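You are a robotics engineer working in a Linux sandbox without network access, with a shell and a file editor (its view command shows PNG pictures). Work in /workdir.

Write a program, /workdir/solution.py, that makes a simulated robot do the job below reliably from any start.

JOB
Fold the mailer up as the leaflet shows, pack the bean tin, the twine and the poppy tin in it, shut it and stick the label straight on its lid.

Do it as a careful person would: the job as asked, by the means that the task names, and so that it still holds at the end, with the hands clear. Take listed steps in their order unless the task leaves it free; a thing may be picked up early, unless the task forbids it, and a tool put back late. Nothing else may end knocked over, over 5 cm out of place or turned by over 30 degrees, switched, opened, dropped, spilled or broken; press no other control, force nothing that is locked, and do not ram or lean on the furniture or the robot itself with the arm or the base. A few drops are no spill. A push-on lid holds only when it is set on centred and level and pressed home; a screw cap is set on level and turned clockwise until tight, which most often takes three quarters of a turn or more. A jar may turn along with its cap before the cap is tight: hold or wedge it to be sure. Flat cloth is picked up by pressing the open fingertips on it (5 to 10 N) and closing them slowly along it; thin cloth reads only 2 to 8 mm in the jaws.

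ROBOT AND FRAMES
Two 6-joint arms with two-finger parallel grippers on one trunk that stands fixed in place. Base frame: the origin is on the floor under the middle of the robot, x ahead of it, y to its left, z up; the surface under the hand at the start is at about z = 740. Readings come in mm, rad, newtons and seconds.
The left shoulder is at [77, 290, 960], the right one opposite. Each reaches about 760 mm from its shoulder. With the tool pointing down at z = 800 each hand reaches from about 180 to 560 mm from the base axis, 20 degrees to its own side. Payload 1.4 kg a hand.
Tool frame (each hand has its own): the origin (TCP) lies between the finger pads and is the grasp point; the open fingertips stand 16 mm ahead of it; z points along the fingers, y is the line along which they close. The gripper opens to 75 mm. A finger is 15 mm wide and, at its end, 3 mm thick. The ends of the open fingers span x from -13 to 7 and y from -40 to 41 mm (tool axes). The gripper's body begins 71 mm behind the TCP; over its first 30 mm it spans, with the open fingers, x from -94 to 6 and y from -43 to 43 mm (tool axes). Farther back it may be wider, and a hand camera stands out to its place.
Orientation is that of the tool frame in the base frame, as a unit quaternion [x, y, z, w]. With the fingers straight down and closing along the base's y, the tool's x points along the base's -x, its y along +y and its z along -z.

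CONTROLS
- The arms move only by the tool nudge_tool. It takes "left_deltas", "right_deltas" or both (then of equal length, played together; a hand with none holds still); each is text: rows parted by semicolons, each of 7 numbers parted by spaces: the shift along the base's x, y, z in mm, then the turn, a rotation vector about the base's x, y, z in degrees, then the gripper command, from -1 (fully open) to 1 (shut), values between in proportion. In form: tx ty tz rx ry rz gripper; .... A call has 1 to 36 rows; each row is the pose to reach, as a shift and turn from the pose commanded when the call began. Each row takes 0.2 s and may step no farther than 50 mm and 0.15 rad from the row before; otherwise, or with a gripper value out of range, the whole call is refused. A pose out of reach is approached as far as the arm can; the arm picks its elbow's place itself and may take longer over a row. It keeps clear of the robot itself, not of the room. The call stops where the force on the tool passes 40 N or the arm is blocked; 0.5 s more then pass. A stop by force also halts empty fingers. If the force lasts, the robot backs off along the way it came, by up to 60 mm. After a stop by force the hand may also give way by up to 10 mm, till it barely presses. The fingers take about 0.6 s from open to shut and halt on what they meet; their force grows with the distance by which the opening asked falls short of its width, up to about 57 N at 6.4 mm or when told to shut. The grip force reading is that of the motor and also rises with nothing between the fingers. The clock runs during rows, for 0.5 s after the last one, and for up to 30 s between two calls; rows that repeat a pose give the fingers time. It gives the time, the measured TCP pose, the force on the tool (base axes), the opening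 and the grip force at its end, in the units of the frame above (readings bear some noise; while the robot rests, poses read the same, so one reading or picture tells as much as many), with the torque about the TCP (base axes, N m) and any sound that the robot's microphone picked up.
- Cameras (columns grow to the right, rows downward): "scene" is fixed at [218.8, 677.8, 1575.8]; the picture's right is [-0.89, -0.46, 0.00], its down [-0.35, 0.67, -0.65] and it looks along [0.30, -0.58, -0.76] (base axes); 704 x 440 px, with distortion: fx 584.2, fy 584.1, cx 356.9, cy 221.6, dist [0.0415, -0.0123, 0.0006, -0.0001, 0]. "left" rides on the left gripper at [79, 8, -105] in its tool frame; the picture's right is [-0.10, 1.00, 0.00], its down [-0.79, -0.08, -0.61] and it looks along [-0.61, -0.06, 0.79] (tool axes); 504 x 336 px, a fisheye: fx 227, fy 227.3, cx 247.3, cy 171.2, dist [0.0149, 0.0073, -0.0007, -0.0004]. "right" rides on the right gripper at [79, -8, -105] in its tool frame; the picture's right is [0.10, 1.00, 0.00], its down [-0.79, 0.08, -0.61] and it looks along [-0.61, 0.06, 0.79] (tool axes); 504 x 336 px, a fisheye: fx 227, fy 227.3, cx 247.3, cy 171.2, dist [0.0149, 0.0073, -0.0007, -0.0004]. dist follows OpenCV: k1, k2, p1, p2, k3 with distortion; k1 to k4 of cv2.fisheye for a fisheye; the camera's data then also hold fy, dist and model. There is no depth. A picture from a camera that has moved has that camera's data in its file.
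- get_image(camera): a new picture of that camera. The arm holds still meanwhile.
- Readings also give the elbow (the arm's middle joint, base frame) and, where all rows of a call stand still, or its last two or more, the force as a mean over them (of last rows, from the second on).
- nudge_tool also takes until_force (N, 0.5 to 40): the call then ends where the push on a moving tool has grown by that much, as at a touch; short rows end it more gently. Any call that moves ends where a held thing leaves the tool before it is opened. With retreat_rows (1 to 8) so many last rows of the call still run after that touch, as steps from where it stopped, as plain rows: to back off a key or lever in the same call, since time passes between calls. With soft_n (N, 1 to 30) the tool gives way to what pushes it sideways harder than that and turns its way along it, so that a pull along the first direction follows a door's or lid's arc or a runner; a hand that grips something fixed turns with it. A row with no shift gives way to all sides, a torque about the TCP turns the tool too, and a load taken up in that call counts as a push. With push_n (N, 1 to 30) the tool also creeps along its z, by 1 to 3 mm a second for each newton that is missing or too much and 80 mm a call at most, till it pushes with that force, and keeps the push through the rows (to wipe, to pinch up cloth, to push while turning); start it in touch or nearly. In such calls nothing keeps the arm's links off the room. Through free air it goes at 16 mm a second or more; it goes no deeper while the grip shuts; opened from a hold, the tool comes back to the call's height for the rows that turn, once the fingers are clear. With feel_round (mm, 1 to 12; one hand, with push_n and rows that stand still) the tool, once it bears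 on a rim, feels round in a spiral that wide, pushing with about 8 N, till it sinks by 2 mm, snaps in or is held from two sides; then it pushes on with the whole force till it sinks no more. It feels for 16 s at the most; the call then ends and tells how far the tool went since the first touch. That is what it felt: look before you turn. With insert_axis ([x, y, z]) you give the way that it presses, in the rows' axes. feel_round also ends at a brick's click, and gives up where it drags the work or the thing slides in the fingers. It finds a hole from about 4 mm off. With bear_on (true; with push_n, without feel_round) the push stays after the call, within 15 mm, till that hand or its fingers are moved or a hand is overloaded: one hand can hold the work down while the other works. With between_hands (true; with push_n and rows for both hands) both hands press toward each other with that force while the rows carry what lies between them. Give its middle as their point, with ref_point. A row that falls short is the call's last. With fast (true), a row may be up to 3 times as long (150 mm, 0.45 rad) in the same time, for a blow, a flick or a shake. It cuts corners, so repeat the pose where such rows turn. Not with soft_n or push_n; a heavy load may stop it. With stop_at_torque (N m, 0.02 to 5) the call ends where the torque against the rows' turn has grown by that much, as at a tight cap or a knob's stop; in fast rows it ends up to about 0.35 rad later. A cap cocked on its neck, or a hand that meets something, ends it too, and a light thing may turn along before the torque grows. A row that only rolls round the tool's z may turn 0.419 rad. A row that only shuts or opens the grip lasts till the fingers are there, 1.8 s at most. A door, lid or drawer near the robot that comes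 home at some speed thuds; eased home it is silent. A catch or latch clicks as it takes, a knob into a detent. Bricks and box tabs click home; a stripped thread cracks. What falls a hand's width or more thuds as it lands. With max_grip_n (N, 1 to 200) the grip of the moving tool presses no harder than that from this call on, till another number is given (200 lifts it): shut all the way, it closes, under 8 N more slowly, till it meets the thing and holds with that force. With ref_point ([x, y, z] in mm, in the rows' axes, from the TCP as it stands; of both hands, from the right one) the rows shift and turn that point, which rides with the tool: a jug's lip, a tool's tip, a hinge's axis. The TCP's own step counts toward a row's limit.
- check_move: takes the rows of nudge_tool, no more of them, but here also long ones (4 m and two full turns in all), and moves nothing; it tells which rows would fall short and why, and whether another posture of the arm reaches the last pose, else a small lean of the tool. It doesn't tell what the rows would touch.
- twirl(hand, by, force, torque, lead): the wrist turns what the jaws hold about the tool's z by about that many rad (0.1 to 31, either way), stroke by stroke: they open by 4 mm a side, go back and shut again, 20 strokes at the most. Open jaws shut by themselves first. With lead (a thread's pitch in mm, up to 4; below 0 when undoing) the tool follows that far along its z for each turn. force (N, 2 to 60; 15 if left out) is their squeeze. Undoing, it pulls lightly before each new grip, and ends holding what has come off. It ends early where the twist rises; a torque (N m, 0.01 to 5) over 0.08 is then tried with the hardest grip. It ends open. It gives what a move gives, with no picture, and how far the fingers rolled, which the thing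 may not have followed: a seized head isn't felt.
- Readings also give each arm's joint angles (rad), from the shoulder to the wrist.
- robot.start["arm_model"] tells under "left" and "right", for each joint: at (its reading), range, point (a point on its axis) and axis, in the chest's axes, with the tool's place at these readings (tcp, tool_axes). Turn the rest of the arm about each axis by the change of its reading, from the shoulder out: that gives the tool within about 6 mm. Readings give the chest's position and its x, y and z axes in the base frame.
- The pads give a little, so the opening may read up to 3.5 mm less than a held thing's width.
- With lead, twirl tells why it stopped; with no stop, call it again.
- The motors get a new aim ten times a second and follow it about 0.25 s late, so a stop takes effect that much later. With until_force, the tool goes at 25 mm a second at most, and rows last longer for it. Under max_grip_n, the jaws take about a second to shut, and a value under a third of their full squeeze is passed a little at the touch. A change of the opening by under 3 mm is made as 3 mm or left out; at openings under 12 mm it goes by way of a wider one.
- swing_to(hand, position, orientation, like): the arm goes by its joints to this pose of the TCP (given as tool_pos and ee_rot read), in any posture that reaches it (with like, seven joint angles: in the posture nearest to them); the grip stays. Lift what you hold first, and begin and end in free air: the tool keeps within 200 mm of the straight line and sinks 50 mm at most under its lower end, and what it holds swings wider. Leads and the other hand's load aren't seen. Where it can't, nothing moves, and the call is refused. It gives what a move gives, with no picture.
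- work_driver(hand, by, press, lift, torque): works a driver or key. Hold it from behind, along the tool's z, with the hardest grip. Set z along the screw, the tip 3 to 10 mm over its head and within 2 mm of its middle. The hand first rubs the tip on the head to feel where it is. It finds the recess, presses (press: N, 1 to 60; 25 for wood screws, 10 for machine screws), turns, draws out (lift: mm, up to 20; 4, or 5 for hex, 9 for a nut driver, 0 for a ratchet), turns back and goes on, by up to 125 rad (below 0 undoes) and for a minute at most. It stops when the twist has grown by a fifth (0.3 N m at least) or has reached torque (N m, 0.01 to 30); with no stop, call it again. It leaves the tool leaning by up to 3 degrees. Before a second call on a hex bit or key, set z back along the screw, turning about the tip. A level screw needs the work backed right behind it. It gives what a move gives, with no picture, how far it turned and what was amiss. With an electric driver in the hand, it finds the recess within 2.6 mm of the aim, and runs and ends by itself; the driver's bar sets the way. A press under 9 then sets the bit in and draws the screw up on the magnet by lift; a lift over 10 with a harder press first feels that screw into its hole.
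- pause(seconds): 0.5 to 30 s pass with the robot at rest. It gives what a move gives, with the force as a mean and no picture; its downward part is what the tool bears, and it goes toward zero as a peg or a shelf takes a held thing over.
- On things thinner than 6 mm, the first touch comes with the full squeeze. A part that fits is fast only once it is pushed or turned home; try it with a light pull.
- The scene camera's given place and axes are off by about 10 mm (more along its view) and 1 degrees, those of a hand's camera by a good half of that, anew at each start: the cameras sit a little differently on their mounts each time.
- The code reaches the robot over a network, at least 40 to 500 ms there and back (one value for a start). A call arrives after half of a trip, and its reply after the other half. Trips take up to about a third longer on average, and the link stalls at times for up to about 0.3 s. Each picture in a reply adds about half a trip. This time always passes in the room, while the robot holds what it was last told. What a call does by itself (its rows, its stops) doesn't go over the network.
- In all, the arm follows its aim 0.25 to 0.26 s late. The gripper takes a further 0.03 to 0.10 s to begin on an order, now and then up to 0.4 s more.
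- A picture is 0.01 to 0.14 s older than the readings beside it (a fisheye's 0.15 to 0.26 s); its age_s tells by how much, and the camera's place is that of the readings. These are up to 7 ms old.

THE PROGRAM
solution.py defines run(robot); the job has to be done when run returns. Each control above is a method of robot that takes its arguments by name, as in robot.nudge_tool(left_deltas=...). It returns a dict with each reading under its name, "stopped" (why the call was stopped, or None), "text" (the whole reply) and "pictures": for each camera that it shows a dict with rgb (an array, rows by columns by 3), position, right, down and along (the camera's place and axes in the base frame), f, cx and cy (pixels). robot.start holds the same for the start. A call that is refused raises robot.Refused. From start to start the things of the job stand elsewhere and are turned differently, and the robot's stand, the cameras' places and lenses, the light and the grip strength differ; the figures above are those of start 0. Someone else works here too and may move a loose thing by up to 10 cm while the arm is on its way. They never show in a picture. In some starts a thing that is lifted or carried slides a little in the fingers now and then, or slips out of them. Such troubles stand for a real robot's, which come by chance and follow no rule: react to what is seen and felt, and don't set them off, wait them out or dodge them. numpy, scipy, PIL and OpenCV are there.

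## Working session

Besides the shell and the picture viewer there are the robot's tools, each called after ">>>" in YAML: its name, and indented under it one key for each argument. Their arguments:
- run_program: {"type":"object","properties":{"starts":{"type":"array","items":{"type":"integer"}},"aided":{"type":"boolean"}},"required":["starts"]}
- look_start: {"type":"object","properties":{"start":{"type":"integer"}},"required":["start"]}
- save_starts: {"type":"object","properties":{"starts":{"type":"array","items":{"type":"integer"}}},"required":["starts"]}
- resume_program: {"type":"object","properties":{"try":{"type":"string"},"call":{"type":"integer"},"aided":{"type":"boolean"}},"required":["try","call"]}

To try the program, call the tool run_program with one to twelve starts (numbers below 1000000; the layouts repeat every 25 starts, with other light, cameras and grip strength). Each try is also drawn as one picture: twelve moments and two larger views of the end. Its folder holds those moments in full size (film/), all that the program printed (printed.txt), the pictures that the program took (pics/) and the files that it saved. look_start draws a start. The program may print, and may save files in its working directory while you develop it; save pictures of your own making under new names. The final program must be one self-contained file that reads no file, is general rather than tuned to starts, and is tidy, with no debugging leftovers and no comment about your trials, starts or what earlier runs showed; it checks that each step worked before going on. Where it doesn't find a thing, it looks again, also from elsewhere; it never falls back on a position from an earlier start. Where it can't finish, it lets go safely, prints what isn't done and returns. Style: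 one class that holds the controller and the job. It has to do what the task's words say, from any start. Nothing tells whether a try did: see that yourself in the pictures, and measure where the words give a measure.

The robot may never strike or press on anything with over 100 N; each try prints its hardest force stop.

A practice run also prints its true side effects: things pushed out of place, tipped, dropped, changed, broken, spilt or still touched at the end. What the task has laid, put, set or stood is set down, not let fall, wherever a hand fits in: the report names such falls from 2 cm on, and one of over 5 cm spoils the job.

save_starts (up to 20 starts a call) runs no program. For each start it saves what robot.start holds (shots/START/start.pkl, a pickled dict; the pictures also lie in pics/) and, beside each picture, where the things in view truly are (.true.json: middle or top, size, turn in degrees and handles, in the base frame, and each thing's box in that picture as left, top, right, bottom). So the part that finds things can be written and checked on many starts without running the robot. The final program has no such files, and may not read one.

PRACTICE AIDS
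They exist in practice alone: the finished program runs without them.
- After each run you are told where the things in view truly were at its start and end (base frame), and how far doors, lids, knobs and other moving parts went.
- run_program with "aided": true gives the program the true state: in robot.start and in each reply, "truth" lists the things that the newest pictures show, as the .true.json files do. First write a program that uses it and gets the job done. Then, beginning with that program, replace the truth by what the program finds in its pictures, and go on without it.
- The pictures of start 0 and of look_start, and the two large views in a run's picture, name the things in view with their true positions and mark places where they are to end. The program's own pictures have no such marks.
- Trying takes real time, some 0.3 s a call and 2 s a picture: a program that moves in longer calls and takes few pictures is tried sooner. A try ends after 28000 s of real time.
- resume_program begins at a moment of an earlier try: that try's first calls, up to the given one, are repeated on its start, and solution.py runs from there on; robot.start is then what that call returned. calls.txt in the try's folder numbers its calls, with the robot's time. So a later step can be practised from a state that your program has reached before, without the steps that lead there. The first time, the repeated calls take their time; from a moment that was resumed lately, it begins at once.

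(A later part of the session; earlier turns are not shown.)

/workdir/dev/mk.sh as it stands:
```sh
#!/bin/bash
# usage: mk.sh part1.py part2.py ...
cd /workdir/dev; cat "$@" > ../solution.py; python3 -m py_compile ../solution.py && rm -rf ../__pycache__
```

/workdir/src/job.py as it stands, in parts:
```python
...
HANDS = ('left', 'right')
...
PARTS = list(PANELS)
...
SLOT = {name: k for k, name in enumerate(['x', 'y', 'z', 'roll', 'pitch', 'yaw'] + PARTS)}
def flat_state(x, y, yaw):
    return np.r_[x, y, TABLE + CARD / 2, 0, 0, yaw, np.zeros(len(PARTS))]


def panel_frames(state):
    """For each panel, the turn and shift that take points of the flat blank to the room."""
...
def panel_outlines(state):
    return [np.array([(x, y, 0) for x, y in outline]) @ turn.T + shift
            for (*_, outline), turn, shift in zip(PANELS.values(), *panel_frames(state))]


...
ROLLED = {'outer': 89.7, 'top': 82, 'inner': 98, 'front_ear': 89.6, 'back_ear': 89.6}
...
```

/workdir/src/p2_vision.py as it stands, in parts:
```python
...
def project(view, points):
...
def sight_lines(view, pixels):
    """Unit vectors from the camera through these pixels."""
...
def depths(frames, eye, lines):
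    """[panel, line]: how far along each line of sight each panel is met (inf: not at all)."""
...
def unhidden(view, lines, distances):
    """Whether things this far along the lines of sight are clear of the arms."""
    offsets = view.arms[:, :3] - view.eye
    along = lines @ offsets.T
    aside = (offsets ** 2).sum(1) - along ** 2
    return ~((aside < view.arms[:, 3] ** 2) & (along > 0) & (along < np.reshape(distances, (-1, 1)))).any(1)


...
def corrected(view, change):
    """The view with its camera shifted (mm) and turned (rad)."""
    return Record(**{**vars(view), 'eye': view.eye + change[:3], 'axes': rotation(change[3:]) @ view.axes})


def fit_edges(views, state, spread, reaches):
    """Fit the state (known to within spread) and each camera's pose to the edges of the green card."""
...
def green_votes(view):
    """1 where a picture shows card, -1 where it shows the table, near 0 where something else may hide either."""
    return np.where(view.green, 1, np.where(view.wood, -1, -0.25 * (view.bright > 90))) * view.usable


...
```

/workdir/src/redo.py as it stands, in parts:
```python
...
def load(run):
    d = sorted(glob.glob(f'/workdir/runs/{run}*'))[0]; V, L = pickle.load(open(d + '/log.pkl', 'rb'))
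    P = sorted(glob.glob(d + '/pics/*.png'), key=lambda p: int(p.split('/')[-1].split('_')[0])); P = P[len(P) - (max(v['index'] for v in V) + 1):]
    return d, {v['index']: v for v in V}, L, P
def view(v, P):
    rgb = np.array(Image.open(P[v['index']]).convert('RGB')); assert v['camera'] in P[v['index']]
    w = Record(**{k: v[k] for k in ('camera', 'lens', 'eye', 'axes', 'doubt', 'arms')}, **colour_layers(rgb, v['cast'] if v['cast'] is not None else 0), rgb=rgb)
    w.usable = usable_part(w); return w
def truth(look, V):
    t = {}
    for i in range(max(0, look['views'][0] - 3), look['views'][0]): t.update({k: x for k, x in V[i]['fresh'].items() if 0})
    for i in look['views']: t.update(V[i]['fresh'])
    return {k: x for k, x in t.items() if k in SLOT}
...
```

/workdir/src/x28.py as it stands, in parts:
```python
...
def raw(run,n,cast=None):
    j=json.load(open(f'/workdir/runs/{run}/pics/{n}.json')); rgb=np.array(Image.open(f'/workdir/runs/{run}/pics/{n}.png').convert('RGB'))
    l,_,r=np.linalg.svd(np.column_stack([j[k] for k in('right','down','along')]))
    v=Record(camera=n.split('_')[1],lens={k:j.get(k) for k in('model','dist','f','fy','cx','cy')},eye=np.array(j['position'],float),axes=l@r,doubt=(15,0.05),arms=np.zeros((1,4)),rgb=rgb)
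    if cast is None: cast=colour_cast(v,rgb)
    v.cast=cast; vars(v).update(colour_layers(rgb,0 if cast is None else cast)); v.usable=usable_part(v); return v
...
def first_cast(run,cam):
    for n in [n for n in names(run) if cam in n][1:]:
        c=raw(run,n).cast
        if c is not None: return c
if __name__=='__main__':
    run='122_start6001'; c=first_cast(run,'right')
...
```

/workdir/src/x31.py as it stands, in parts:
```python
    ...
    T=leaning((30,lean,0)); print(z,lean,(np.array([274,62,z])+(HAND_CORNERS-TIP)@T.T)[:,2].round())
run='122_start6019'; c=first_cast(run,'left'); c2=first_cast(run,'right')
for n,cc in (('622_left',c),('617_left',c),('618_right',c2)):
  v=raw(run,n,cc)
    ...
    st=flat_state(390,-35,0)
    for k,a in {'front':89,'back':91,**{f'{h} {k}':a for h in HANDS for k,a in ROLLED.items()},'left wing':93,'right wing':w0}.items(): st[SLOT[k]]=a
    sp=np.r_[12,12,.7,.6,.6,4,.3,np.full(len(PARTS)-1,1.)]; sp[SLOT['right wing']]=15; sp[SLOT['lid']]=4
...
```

```bash
cd /workdir/src; grep -n "def green_votes" -A6 p2_vision.py; grep -n "def unhidden" -A9 p2_vision.py; cat > x32.py <<'E'
src=open('x28.py').read(); exec(src[:src.index("if __name__")])
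def scores(view, candidates):
    frames = [panel_frames(state) for state in candidates]
    corners = np.vstack([np.vstack(panel_outlines(state)) for state in candidates])
    pixels = project(view, corners)
    low, high = (np.clip(bound, 0, view.bright.shape[::-1]).astype(int) for bound in (pixels.min(0) - 15, pixels.max(0) + 15))
    grid = np.stack(np.meshgrid(*(np.arange(a, b, 4) for a, b in zip(low, high))), -1).reshape(-1, 2)
    votes, lines = green_votes(view)[grid[:, 1], grid[:, 0]], sight_lines(view, grid)
    keep = (votes != 0) & ((votes > 0) | unhidden(view, lines, np.inf))
    s=np.array([np.isfinite(depths(frame, view.eye, lines[keep])).any(0) @ votes[keep] for frame in frames]); return (s-s.max()).round().astype(int)
A=np.arange(0,111,12); print(A)
for run,L in (('122_start6019',('617_left','618_right','619_scene')),('122_start6000',('615_left','616_right','617_scene'))):
 for n in L:
    v=raw(run,n,first_cast(run,n.split('_')[1])); st=flat_state(390,-35,0)
    for k,a in {'front':89,'back':91,**{f'{h} {k}':a for h in HANDS for k,a in ROLLED.items()},'left wing':93,'right wing':36 if '19' in run else 93}.items(): st[SLOT[k]]=a
    sp=np.r_[12,12,.7,.6,.6,4,.3,np.full(len(PARTS)-1,1.)]; sp[SLOT['right wing']]=15; sp[SLOT['lid']]=4
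    f=fit_edges([v],st,sp,(20,14,9,5,3,3)); w=corrected(v,f.camera); T=np.tile(f.state,(len(A),1)); T[:,SLOT['right wing']]=A
    print(run,n,round(f.share,2),scores(w,T))
E
python3 x32.py
cat > x33.py <<'E'
src=open('redo.py').read(); exec(src[:src.index("if __name__")]); s=open('x32.py').read(); exec(s[s.index('def scores'):s.index('A=np')])
A=np.arange(0,111,12)
for run in ('121_start1018','121_start0','108_start14','108_start15','108_start37','103_start17','121_start1021'):
    d,V,L,P=load(run)
    for look in L:
        if 'right wing' in look['unsure']:
            T=np.tile(look['fit'],(len(A),1)); T[:,SLOT['right wing']]=A; W=[view(V[i],P) for i in look['views']]
            print(run,round(truth(look,V).get('right wing',-99)),round(look['fit'][SLOT['right wing']]),*[scores(w,T) for w in W])
E
python3 x33.py | sed 's/  */ /g'
```

```text
265:def green_votes(view):
266-    """1 where a picture shows card, -1 where it shows the table, near 0 where something else may hide either."""
267-    return np.where(view.green, 1, np.where(view.wood, -1, -0.25 * (view.bright > 90))) * view.usable
268-
269-
270-def best_state(views, candidates, costs):
271-    """The candidate whose silhouette covers the green best, less its cost."""
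177:def unhidden(view, lines, distances):
178-    """Whether things this far along the lines of sight are clear of the arms."""
179-    offsets = view.arms[:, :3] - view.eye
180-    along = lines @ offsets.T
181-    aside = (offsets ** 2).sum(1) - along ** 2
182-    return ~((aside < view.arms[:, 3] ** 2) & (along > 0) & (along < np.reshape(distances, (-1, 1)))).any(1)
183-
184-
185-def silhouette(view, frames):
186-    """Edge marks on the mailer's outline as this camera sees it, with their outward normals in the picture."""
[  0  12  24  36  48  60  72  84  96 108]
122_start6019 617_left 0.87 [-34 -19  -9   0  -3  -5  -9 -12 -15 -16]
122_start6019 618_right 0.81 [-67 -28   0   0  -2  -2  -2  -2  -2  -3]
122_start6019 619_scene 0.34 [ 0 -2 -3 -4 -4 -5 -5 -4 -3 -2]
122_start6000 615_left 0.89 [-50 -40 -29 -21 -13 -10  -2   0   0  -6]
122_start6000 616_right 0.88 [-63 -35  -4   0   0   0   0   0   0   0]
122_start6000 617_scene 0.51 [-1 -1 -1  0  0  0  0  0  0  0]
121_start1018 76 83 [-51 -44 -32 -22 -14 -10 -2 0 -2 -11] [-66 -35 -2 -1 -1 0 0 0 0 0] [0 0 0 0 0 0 0 0 0 0]
121_start0 82 88 [-50 -37 -29 -21 -12 -6 -1 0 -1 -7] [-69 -40 -7 0 0 0 0 0 0 0] [0 0 0 0 0 0 0 0 0 0]
108_start14 80 85 [-48 -40 -28 -18 -11 -6 0 0 0 -7] [-64 -38 -5 0 0 -2 -2 -2 -2 -2] [-21 0 0 0 0 0 0 0 0 0]
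108_start15 79 96 [-51 -37 -28 -19 -11 -2 0 -1 -4 -6] [-68 -39 -5 0 0 0 0 0 0 0] [-4 0 0 0 0 0 0 0 0 0]
108_start37 94 94 [-47 -39 -29 -22 -13 -10 -3 -1 0 -4] [-67 -37 -4 0 0 0 0 0 0 0] [-3 -3 -3 -2 -2 -1 -1 0 0 0]
103_start17 80 79 [-48 -36 -29 -20 -9 -5 0 0 -6 -7] [-60 -33 0 -2 -2 -1 -1 -1 -1 -2] [-27 -24 -18 -13 -7 -3 -1 -1 0 0]
121_start1021 92 97 [-46 -37 -28 -20 -14 -7 -4 0 0 -4] [-60 -35 -5 -1 0 0 0 0 0 0] [0 0 0 0 0 0 0 0 0 0]
```

```bash
cd /workdir/src && ls -la && wc -l p*.py && cat mk.sh && cat sub.py
```

```text
total 500
drwxr-xr-x  2 agent agent   4096 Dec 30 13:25 .
drwxr-xr-x 13 agent agent   4096 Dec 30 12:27 ..
-rw-r--r--  1 agent agent  29792 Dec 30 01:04 drags.pkl
-rw-r--r--  1 agent agent   4399 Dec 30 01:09 dry.py
-rw-r--r--  1 agent agent  10425 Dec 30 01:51 hooks.py
-rw-r--r--  1 agent agent 123518 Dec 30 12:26 job.py
-rwxr-xr-x  1 agent agent    453 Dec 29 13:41 mk.sh
-rw-r--r--  1 agent agent   1292 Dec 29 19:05 mkprobe.py
-rw-r--r--  1 agent agent    255 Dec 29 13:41 off.py
-rw-r--r--  1 agent agent  13782 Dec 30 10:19 p1_math.py
-rw-r--r--  1 agent agent  17923 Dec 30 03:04 p2_vision.py
-rw-r--r--  1 agent agent  13699 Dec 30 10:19 p3_control.py
-rw-r--r--  1 agent agent   5019 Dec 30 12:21 p3a_tables.py
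-rw-r--r--  1 agent agent  13547 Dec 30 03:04 p4_see.py
-rw-r--r--  1 agent agent  11243 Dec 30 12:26 p5_goods.py
-rw-r--r--  1 agent agent  27830 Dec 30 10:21 p6_fold.py
-rw-r--r--  1 agent agent   9528 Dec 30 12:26 p7_pack.py
-rw-r--r--  1 agent agent   8656 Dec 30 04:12 p8_label.py
-rw-r--r--  1 agent agent   2291 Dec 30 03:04 p9_end.py
-rw-r--r--  1 agent agent    572 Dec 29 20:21 pr.py
-rw-r--r--  1 agent agent   2570 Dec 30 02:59 redo.py
-rw-r--r--  1 agent agent    924 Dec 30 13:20 sheet.py
-rwxr-xr-x  1 agent agent    260 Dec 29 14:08 show.sh
-rw-r--r--  1 agent agent    143 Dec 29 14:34 sub.py
-rw-r--r--  1 agent agent    617 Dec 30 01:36 t1.py
-rw-r--r--  1 agent agent   1676 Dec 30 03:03 wrap.py
-rw-r--r--  1 agent agent   1495 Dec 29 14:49 x1.py
-rw-r--r--  1 agent agent    697 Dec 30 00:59 x10.py
-rw-r--r--  1 agent agent    597 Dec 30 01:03 x11.py
-rw-r--r--  1 agent agent   1083 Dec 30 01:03 x12.py
-rw-r--r--  1 agent agent    924 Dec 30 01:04 x13.py
-rw-r--r--  1 agent agent   1034 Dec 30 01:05 x14.py
-rw-r--r--  1 agent agent   3497 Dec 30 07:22 x15.py
-rw-r--r--  1 agent agent   1139 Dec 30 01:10 x16.py
-rw-r--r--  1 agent agent    628 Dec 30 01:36 x17.py
-rw-r--r--  1 agent agent    678 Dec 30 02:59 x18.py
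-rw-r--r--  1 agent agent   1156 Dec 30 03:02 x19.py
-rw-r--r--  1 agent agent    912 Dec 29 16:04 x2.py
-rw-r--r--  1 agent agent    910 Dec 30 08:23 x20.py
-rw-r--r--  1 agent agent    849 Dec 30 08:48 x21.py
-rw-r--r--  1 agent agent    645 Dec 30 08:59 x22.py
-rw-r--r--  1 agent agent   1681 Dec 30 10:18 x23.py
-rw-r--r--  1 agent agent   1559 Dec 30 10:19 x24.py
-rw-r--r--  1 agent agent   1067 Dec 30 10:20 x25.py
-rw-r--r--  1 agent agent   2207 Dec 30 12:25 x26.py
-rw-r--r--  1 agent agent    683 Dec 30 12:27 x27.py
-rw-r--r--  1 agent agent   2093 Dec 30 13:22 x28.py
-rw-r--r--  1 agent agent   1166 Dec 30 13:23 x29.py
-rw-r--r--  1 agent agent    248 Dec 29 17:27 x3.py
-rw-r--r--  1 agent agent   2957 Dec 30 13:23 x30.py
-rw-r--r--  1 agent agent    839 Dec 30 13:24 x31.py
-rw-r--r--  1 agent agent   1505 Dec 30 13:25 x32.py
-rw-r--r--  1 agent agent    604 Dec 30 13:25 x33.py
-rw-r--r--  1 agent agent   1280 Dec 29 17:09 x4.py
-rw-r--r--  1 agent agent    419 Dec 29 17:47 x5.py
-rw-r--r--  1 agent agent   1185 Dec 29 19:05 x6.py
-rw-r--r--  1 agent agent   2532 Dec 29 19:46 x7.py
-rw-r--r--  1 agent agent   1843 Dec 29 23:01 x8.py
-rw-r--r--  1 agent agent   1622 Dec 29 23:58 x9.py
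   320 p1_math.py
   356 p2_vision.py
   291 p3_control.py
    66 p3a_tables.py
   239 p4_see.py
   205 p5_goods.py
   487 p6_fold.py
   174 p7_pack.py
   166 p8_label.py
    53 p9_end.py
    10 pr.py
  2367 total
#!/bin/bash
# mk.sh            -> final program
# mk.sh 'go(robot,...)' -> dev program
cd /workdir/src; cat p1_math.py p2_vision.py p3a_tables.py p3_control.py p4_see.py p5_goods.py p6_fold.py $(ls p7*.py p8*.py 2>/dev/null) p9_end.py > job.py
if [ -z "$1" ]; then cp job.py ../solution.py; else (cat job.py hooks.py; [ -n "$2" ] && cat "$2"; echo "def run(robot): $1") > ../solution.py; fi
python3 -m py_compile ../solution.py && rm -rf ../__pycache__
def sub(f,a,b):
    s=open('/workdir/src/'+f).read(); assert s.count(a)==1,(f,a,s.count(a)); open('/workdir/src/'+f,'w').write(s.replace(a,b))
```

```bash
cd /workdir/src && cat p7_pack.py
```

```text
    # ------------------------------------------------------------ packing

    def in_mailer(self, name):
        origin, axes = self.site('left')
        return bool(np.all(np.abs(axes.T @ (self.things[name].place - origin))[:2] < (WALL_X, WALL_Y)))

    def put_in(self, name):
        """Set a thing down in its place in the mailer; if it is lost on the way, find where it lies."""
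        hand, (pitch, yaw, gap, way) = 'right', PACKING[name]
        path = [step(np.array(at, float), pitched(tilt) @ yawed(yaw) @ leaning((pitch, 0, 0)), pace=5)
                for *at, tilt in way]
        beside, first, last, turn = (-55, 210, 120), path[0]['at'], path[-1]['at'], path[0]['lean']

        def past_the_rim():
            return not self.holding() or np.linalg.norm(self.where(hand) - first) < 11

        def enter(attempt):
            if attempt:
                self.move(hand, step((-25, first[1], 115), pace=15))
            self.fly(hand, beside, turn)
            if self.holding():
                self.look('left')
            if self.holding():
                self.fly(hand, (-25, first[1], 115), turn)
                self.move(hand, step((*first[:2], 95), pace=12), step(first, pace=8), wait(2))

        self.pick(name, [pitch])
        self.rise(hand, 110)
        self.until(f'the {name} does not go into the mailer', past_the_rim, enter)
        if self.holding():
            self.move(hand, *path[1:], step(push=(0, 0, -2), rows=3))
        arrived, over_it = self.holding(), np.all(np.abs(self.where(hand)[:2]) < (WALL_X, WALL_Y))
        self.carried = None
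        if over_it:
            self.move(hand, step(gap=gap, rows=4), step(push=NO_PUSH), step(self.where(hand) - 40 * turn[:, 2], pace=8),
                      step(last - 135 * turn[:, 2], pace=20), max_grip_n=200)
            self.fly(hand, beside, turn)
            self.things[name] = Record(place=self.waypoint(hand, last)['tip'], yaw=0)
        if not arrived and not self.search(name, 6 if over_it else 14) and not over_it:
            raise RuntimeError(f'the {name} is lost')

    def pack(self):
        for name in GOODS:
            self.until(f'the {name} is not in the mailer', lambda: self.in_mailer(name), lambda _: self.put_in(name), 5)

    # ------------------------------------------------------------ wings, tuck flap and lid

    def on_lid(self, name, **angles):
        """Turn and shift of a part of the lid, with the other creases as they stand."""
        return panel(name, **{'back': self.angle('back'), 'lid': self.angle('lid'), **angles})

    def fold_wing(self, hand):
        """While the other hand holds the mailer, sweep a wing round with one finger and pinch it flat on the lid."""
        def against(angle, radius, gap, push, off):
            turn, shift = self.on_lid('wing', wing=angle)
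            lean = [np.interp(angle, [25, 110], ends) for ends in ((5, 0), (60, 72), (-85, -90))]
            return step(turn @ [LID_X + 56, 87.2 + radius, -off] + shift, lean, gap=gap, finger=-gap / 2,
                        push=push * turn[:, 2])

        self.hold_front_wall(OTHER[hand], -35, WING_ROOM)
        turn, shift = self.on_lid('lid')
        flat, beside, lean = turn @ [190, 50, 3] + shift, ((0, 250, 160), (10, 40, -75)), (5, 60, -85)
        self.fly(hand, *beside, FULL_GAP)
        self.fly(hand, (90, 185, 130), lean, finger=-37.5)
        self.move(hand, against(0, 48, FULL_GAP, 0, 25), *dwelling(3, (against(*values) for values in WING_SWEEP)))
        self.move(hand, step(flat, gap=15, push=NO_PUSH, rows=4), step(gap=0, rows=4), max_grip_n=20)
        for force in (28, 34, 40):
            if self.opening(hand) > 11:
                self.move(hand, step(gap=self.opening(hand) + 6, rows=3), step(gap=0, rows=7), max_grip_n=force)
        rest = np.interp(self.opening(hand), [11, 27], [93, 70])
        self.move(hand, step(flat - [12, 0, 0], gap=60, rows=4), step(flat + [-15, 60, 0], pace=12),
                  step(flat + [-15, 130, 20], lean, pace=20), step(*beside, pace=30), max_grip_n=200)
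        self.fly(hand, *HIGH_VIEW)
        self.expect({hand + ' wing': rest})
        self.release_front_wall({hand + ' wing': (0, 110), 'lid': (-15, 25)})

    def fold_wings(self):
        self.look('right')
        for hand in HANDS:
            self.until(f'the {hand} wing is not in', lambda: self.angle(hand + ' wing') > 76,
                       lambda _: self.fold_wing(hand))

    def fold_tuck(self, hand='left'):
        """Pinch the flap from above and turn it down toward the robot."""
        def gripping(angle, out=0, press=4):
            lid = np.interp(angle, [65, 102], [self.angle('lid'), -14])
            turn = pitched(self.angle('back') + lid + angle - 90) @ leaning((0, 35, -90))
            flap, shift = self.on_lid('tuck', lid=lid, tuck=angle)
            return step(flap @ [TUCK_X + 30, 15, 0] + shift - out * turn[:, 2], turn, push=-press * UP,
                        twist=np.cross(-0.03 * flap[:, 0], -press * UP))

        start = max(0, self.angle('tuck'))
        self.fly(hand, (-20, 220, 290), (10, 45, -85), 45)
        self.move(hand, {**gripping(start, 70, 0), 'pace': 25}, gripping(start, 0, 0), step(gap=0, rows=5),
                  max_grip_n=20)
        self.move(hand, *dwelling(3, (gripping(angle) for angle in (start, 20, 45, 70, 90, 102) if angle >= start)))
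        self.move(hand, wait(5), gripping(80, 0, 3), gripping(65, 0, 2), gripping(58, 0, 0), step(gap=45, rows=3),
                  {**gripping(58, 80, 0), 'pace': 20}, max_grip_n=200)
        self.expect({'tuck': 54})
        self.look(hand, HIGH_VIEW, {'tuck': (0, 90), 'lid': (-15, 25)})

    def swing_lid_shut(self, hand='left', y=-14):
        """Steer the flap inside the front wall, one finger on it and one behind the lid; then press the lid home.

        If the lid jams on the way, let go of it and give False.
        """
        def tool(pitch):
            return pitched(pitch) @ leaning((0, 25, -90))

        def straddling(lid, tuck, radius, gap, pitch, on_flap, on_lid=0, off=1.5):
            (flap, shift), cover = self.on_lid('tuck', lid=lid, tuck=tuck), self.on_lid('lid', lid=lid)[0]
            return step(flap @ [TUCK_X + radius, y, -off] + shift, tool(pitch), gap=gap, finger=-gap / 2,
                        push=on_flap * (flap[:, 2] if tuck > 90 else -cover[:, 0]) + on_lid * cover[:, 2])

        def pressing(lid, radius, gap, pitch, push):
            cover, shift = self.on_lid('lid', lid=lid)
            return step(cover @ [LID_X + radius, y, -1.5] + shift, tool(pitch), gap=gap, finger=gap / 2,
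                        push=push * cover[:, 2], rows=3)

        def swings_down():
            for values in (one for one in LID_SWING if one[0] > lid + 8):
                self.insist(hand, straddling(*values))
                if np.linalg.norm(self.arms[hand].goal[0] - self.pose(hand)[0]) > LID_JAM:
                    return False
                if upright and 40 < values[0] < 60:
                    self.state[:2] -= LID_DRAG / 2 * level(self.angle('yaw'))[:2]
            return True

        lid, tuck = self.angle('lid'), self.angle('tuck')
        pitch, upright = max(12, 0.55 * lid), lid < 28
        if not upright:
            self.fly(OTHER[hand], (80, 200, 110), (0, 55, 0), 0)
            self.move(OTHER[hand], step((84, 110, 66), (-3, 56, 0), pace=20), step((84, 16, 58)),
                      step((WALL_X + 9, 16, 58), pace=3))
        self.fly(hand, (-30, 120, 280), (10, 35, -85), 64)
        self.move(hand, {**straddling(lid, tuck, 42, 64, pitch + 3, 0, off=45), 'pace': 25},
                  straddling(lid, tuck, 42, 64, pitch, 0, off=8))
        self.arms[hand].extra, first, lid = np.zeros(3), lid, min(lid + 4, 42)
        for values in ((first, tuck + 8, 42, 64, pitch, 1), (lid, max(90, tuck), 42, 62, pitch, 1.8),
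                       (lid, 106, 44, 54, pitch, 2.2),
                       (lid, 118, 46, 44, pitch, 2, 0.7), (lid, 135, 46, 33, pitch, 1, 0.5),
                       (lid, 135, 46, 33, pitch, 1, 0.5),
                       (lid + 4, 114, 44, 44, pitch + 2, 1.5, 0.7)):
            self.insist(hand, straddling(*values))
        free = swings_down()
        if free:
            for values in LID_PRESS:
                self.move(hand, pressing(*values), wait(3))
            self.move(hand, wait(10), *(pressing(angle, 90, FULL_GAP, 3, 0) for angle in (90, 80, 55)))
            self.expect({'lid': 90, 'tuck': 90, 'left wing': 90, 'right wing': 90})
        else:
            self.move(hand, step(self.where(hand), push=NO_PUSH, pace=20), step(gap=FULL_GAP, rows=4))
            self.expect({'lid': 12, 'tuck': 85})
        self.rise(hand, 200 if free else 280)
        if not upright:
            self.move(OTHER[hand], step((85, 16, 58)), step((85, 130, 80), pace=20), step((40, 230, 140), pace=30))
        self.look(hand, HIGH_VIEW, {'lid': (10 if free else -2, 92), 'tuck': (50, 110)})
        return free

    def shut(self):
        def make_way():
            self.fly('right', (-70, 270, 170), (10, 20, -75))
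            self.look('left')

        def swing(_):
            if not self.swing_lid_shut() and self.angle('lid') < 28:
                for hand in HANDS:
                    self.fold_wing(hand)
                make_way()

        make_way()
        self.until('the tuck flap is not folded', lambda: self.angle('tuck') > 42, lambda _: self.fold_tuck())
        self.until('the lid does not stay shut', lambda: self.angle('lid') > 75, swing, 5)
```

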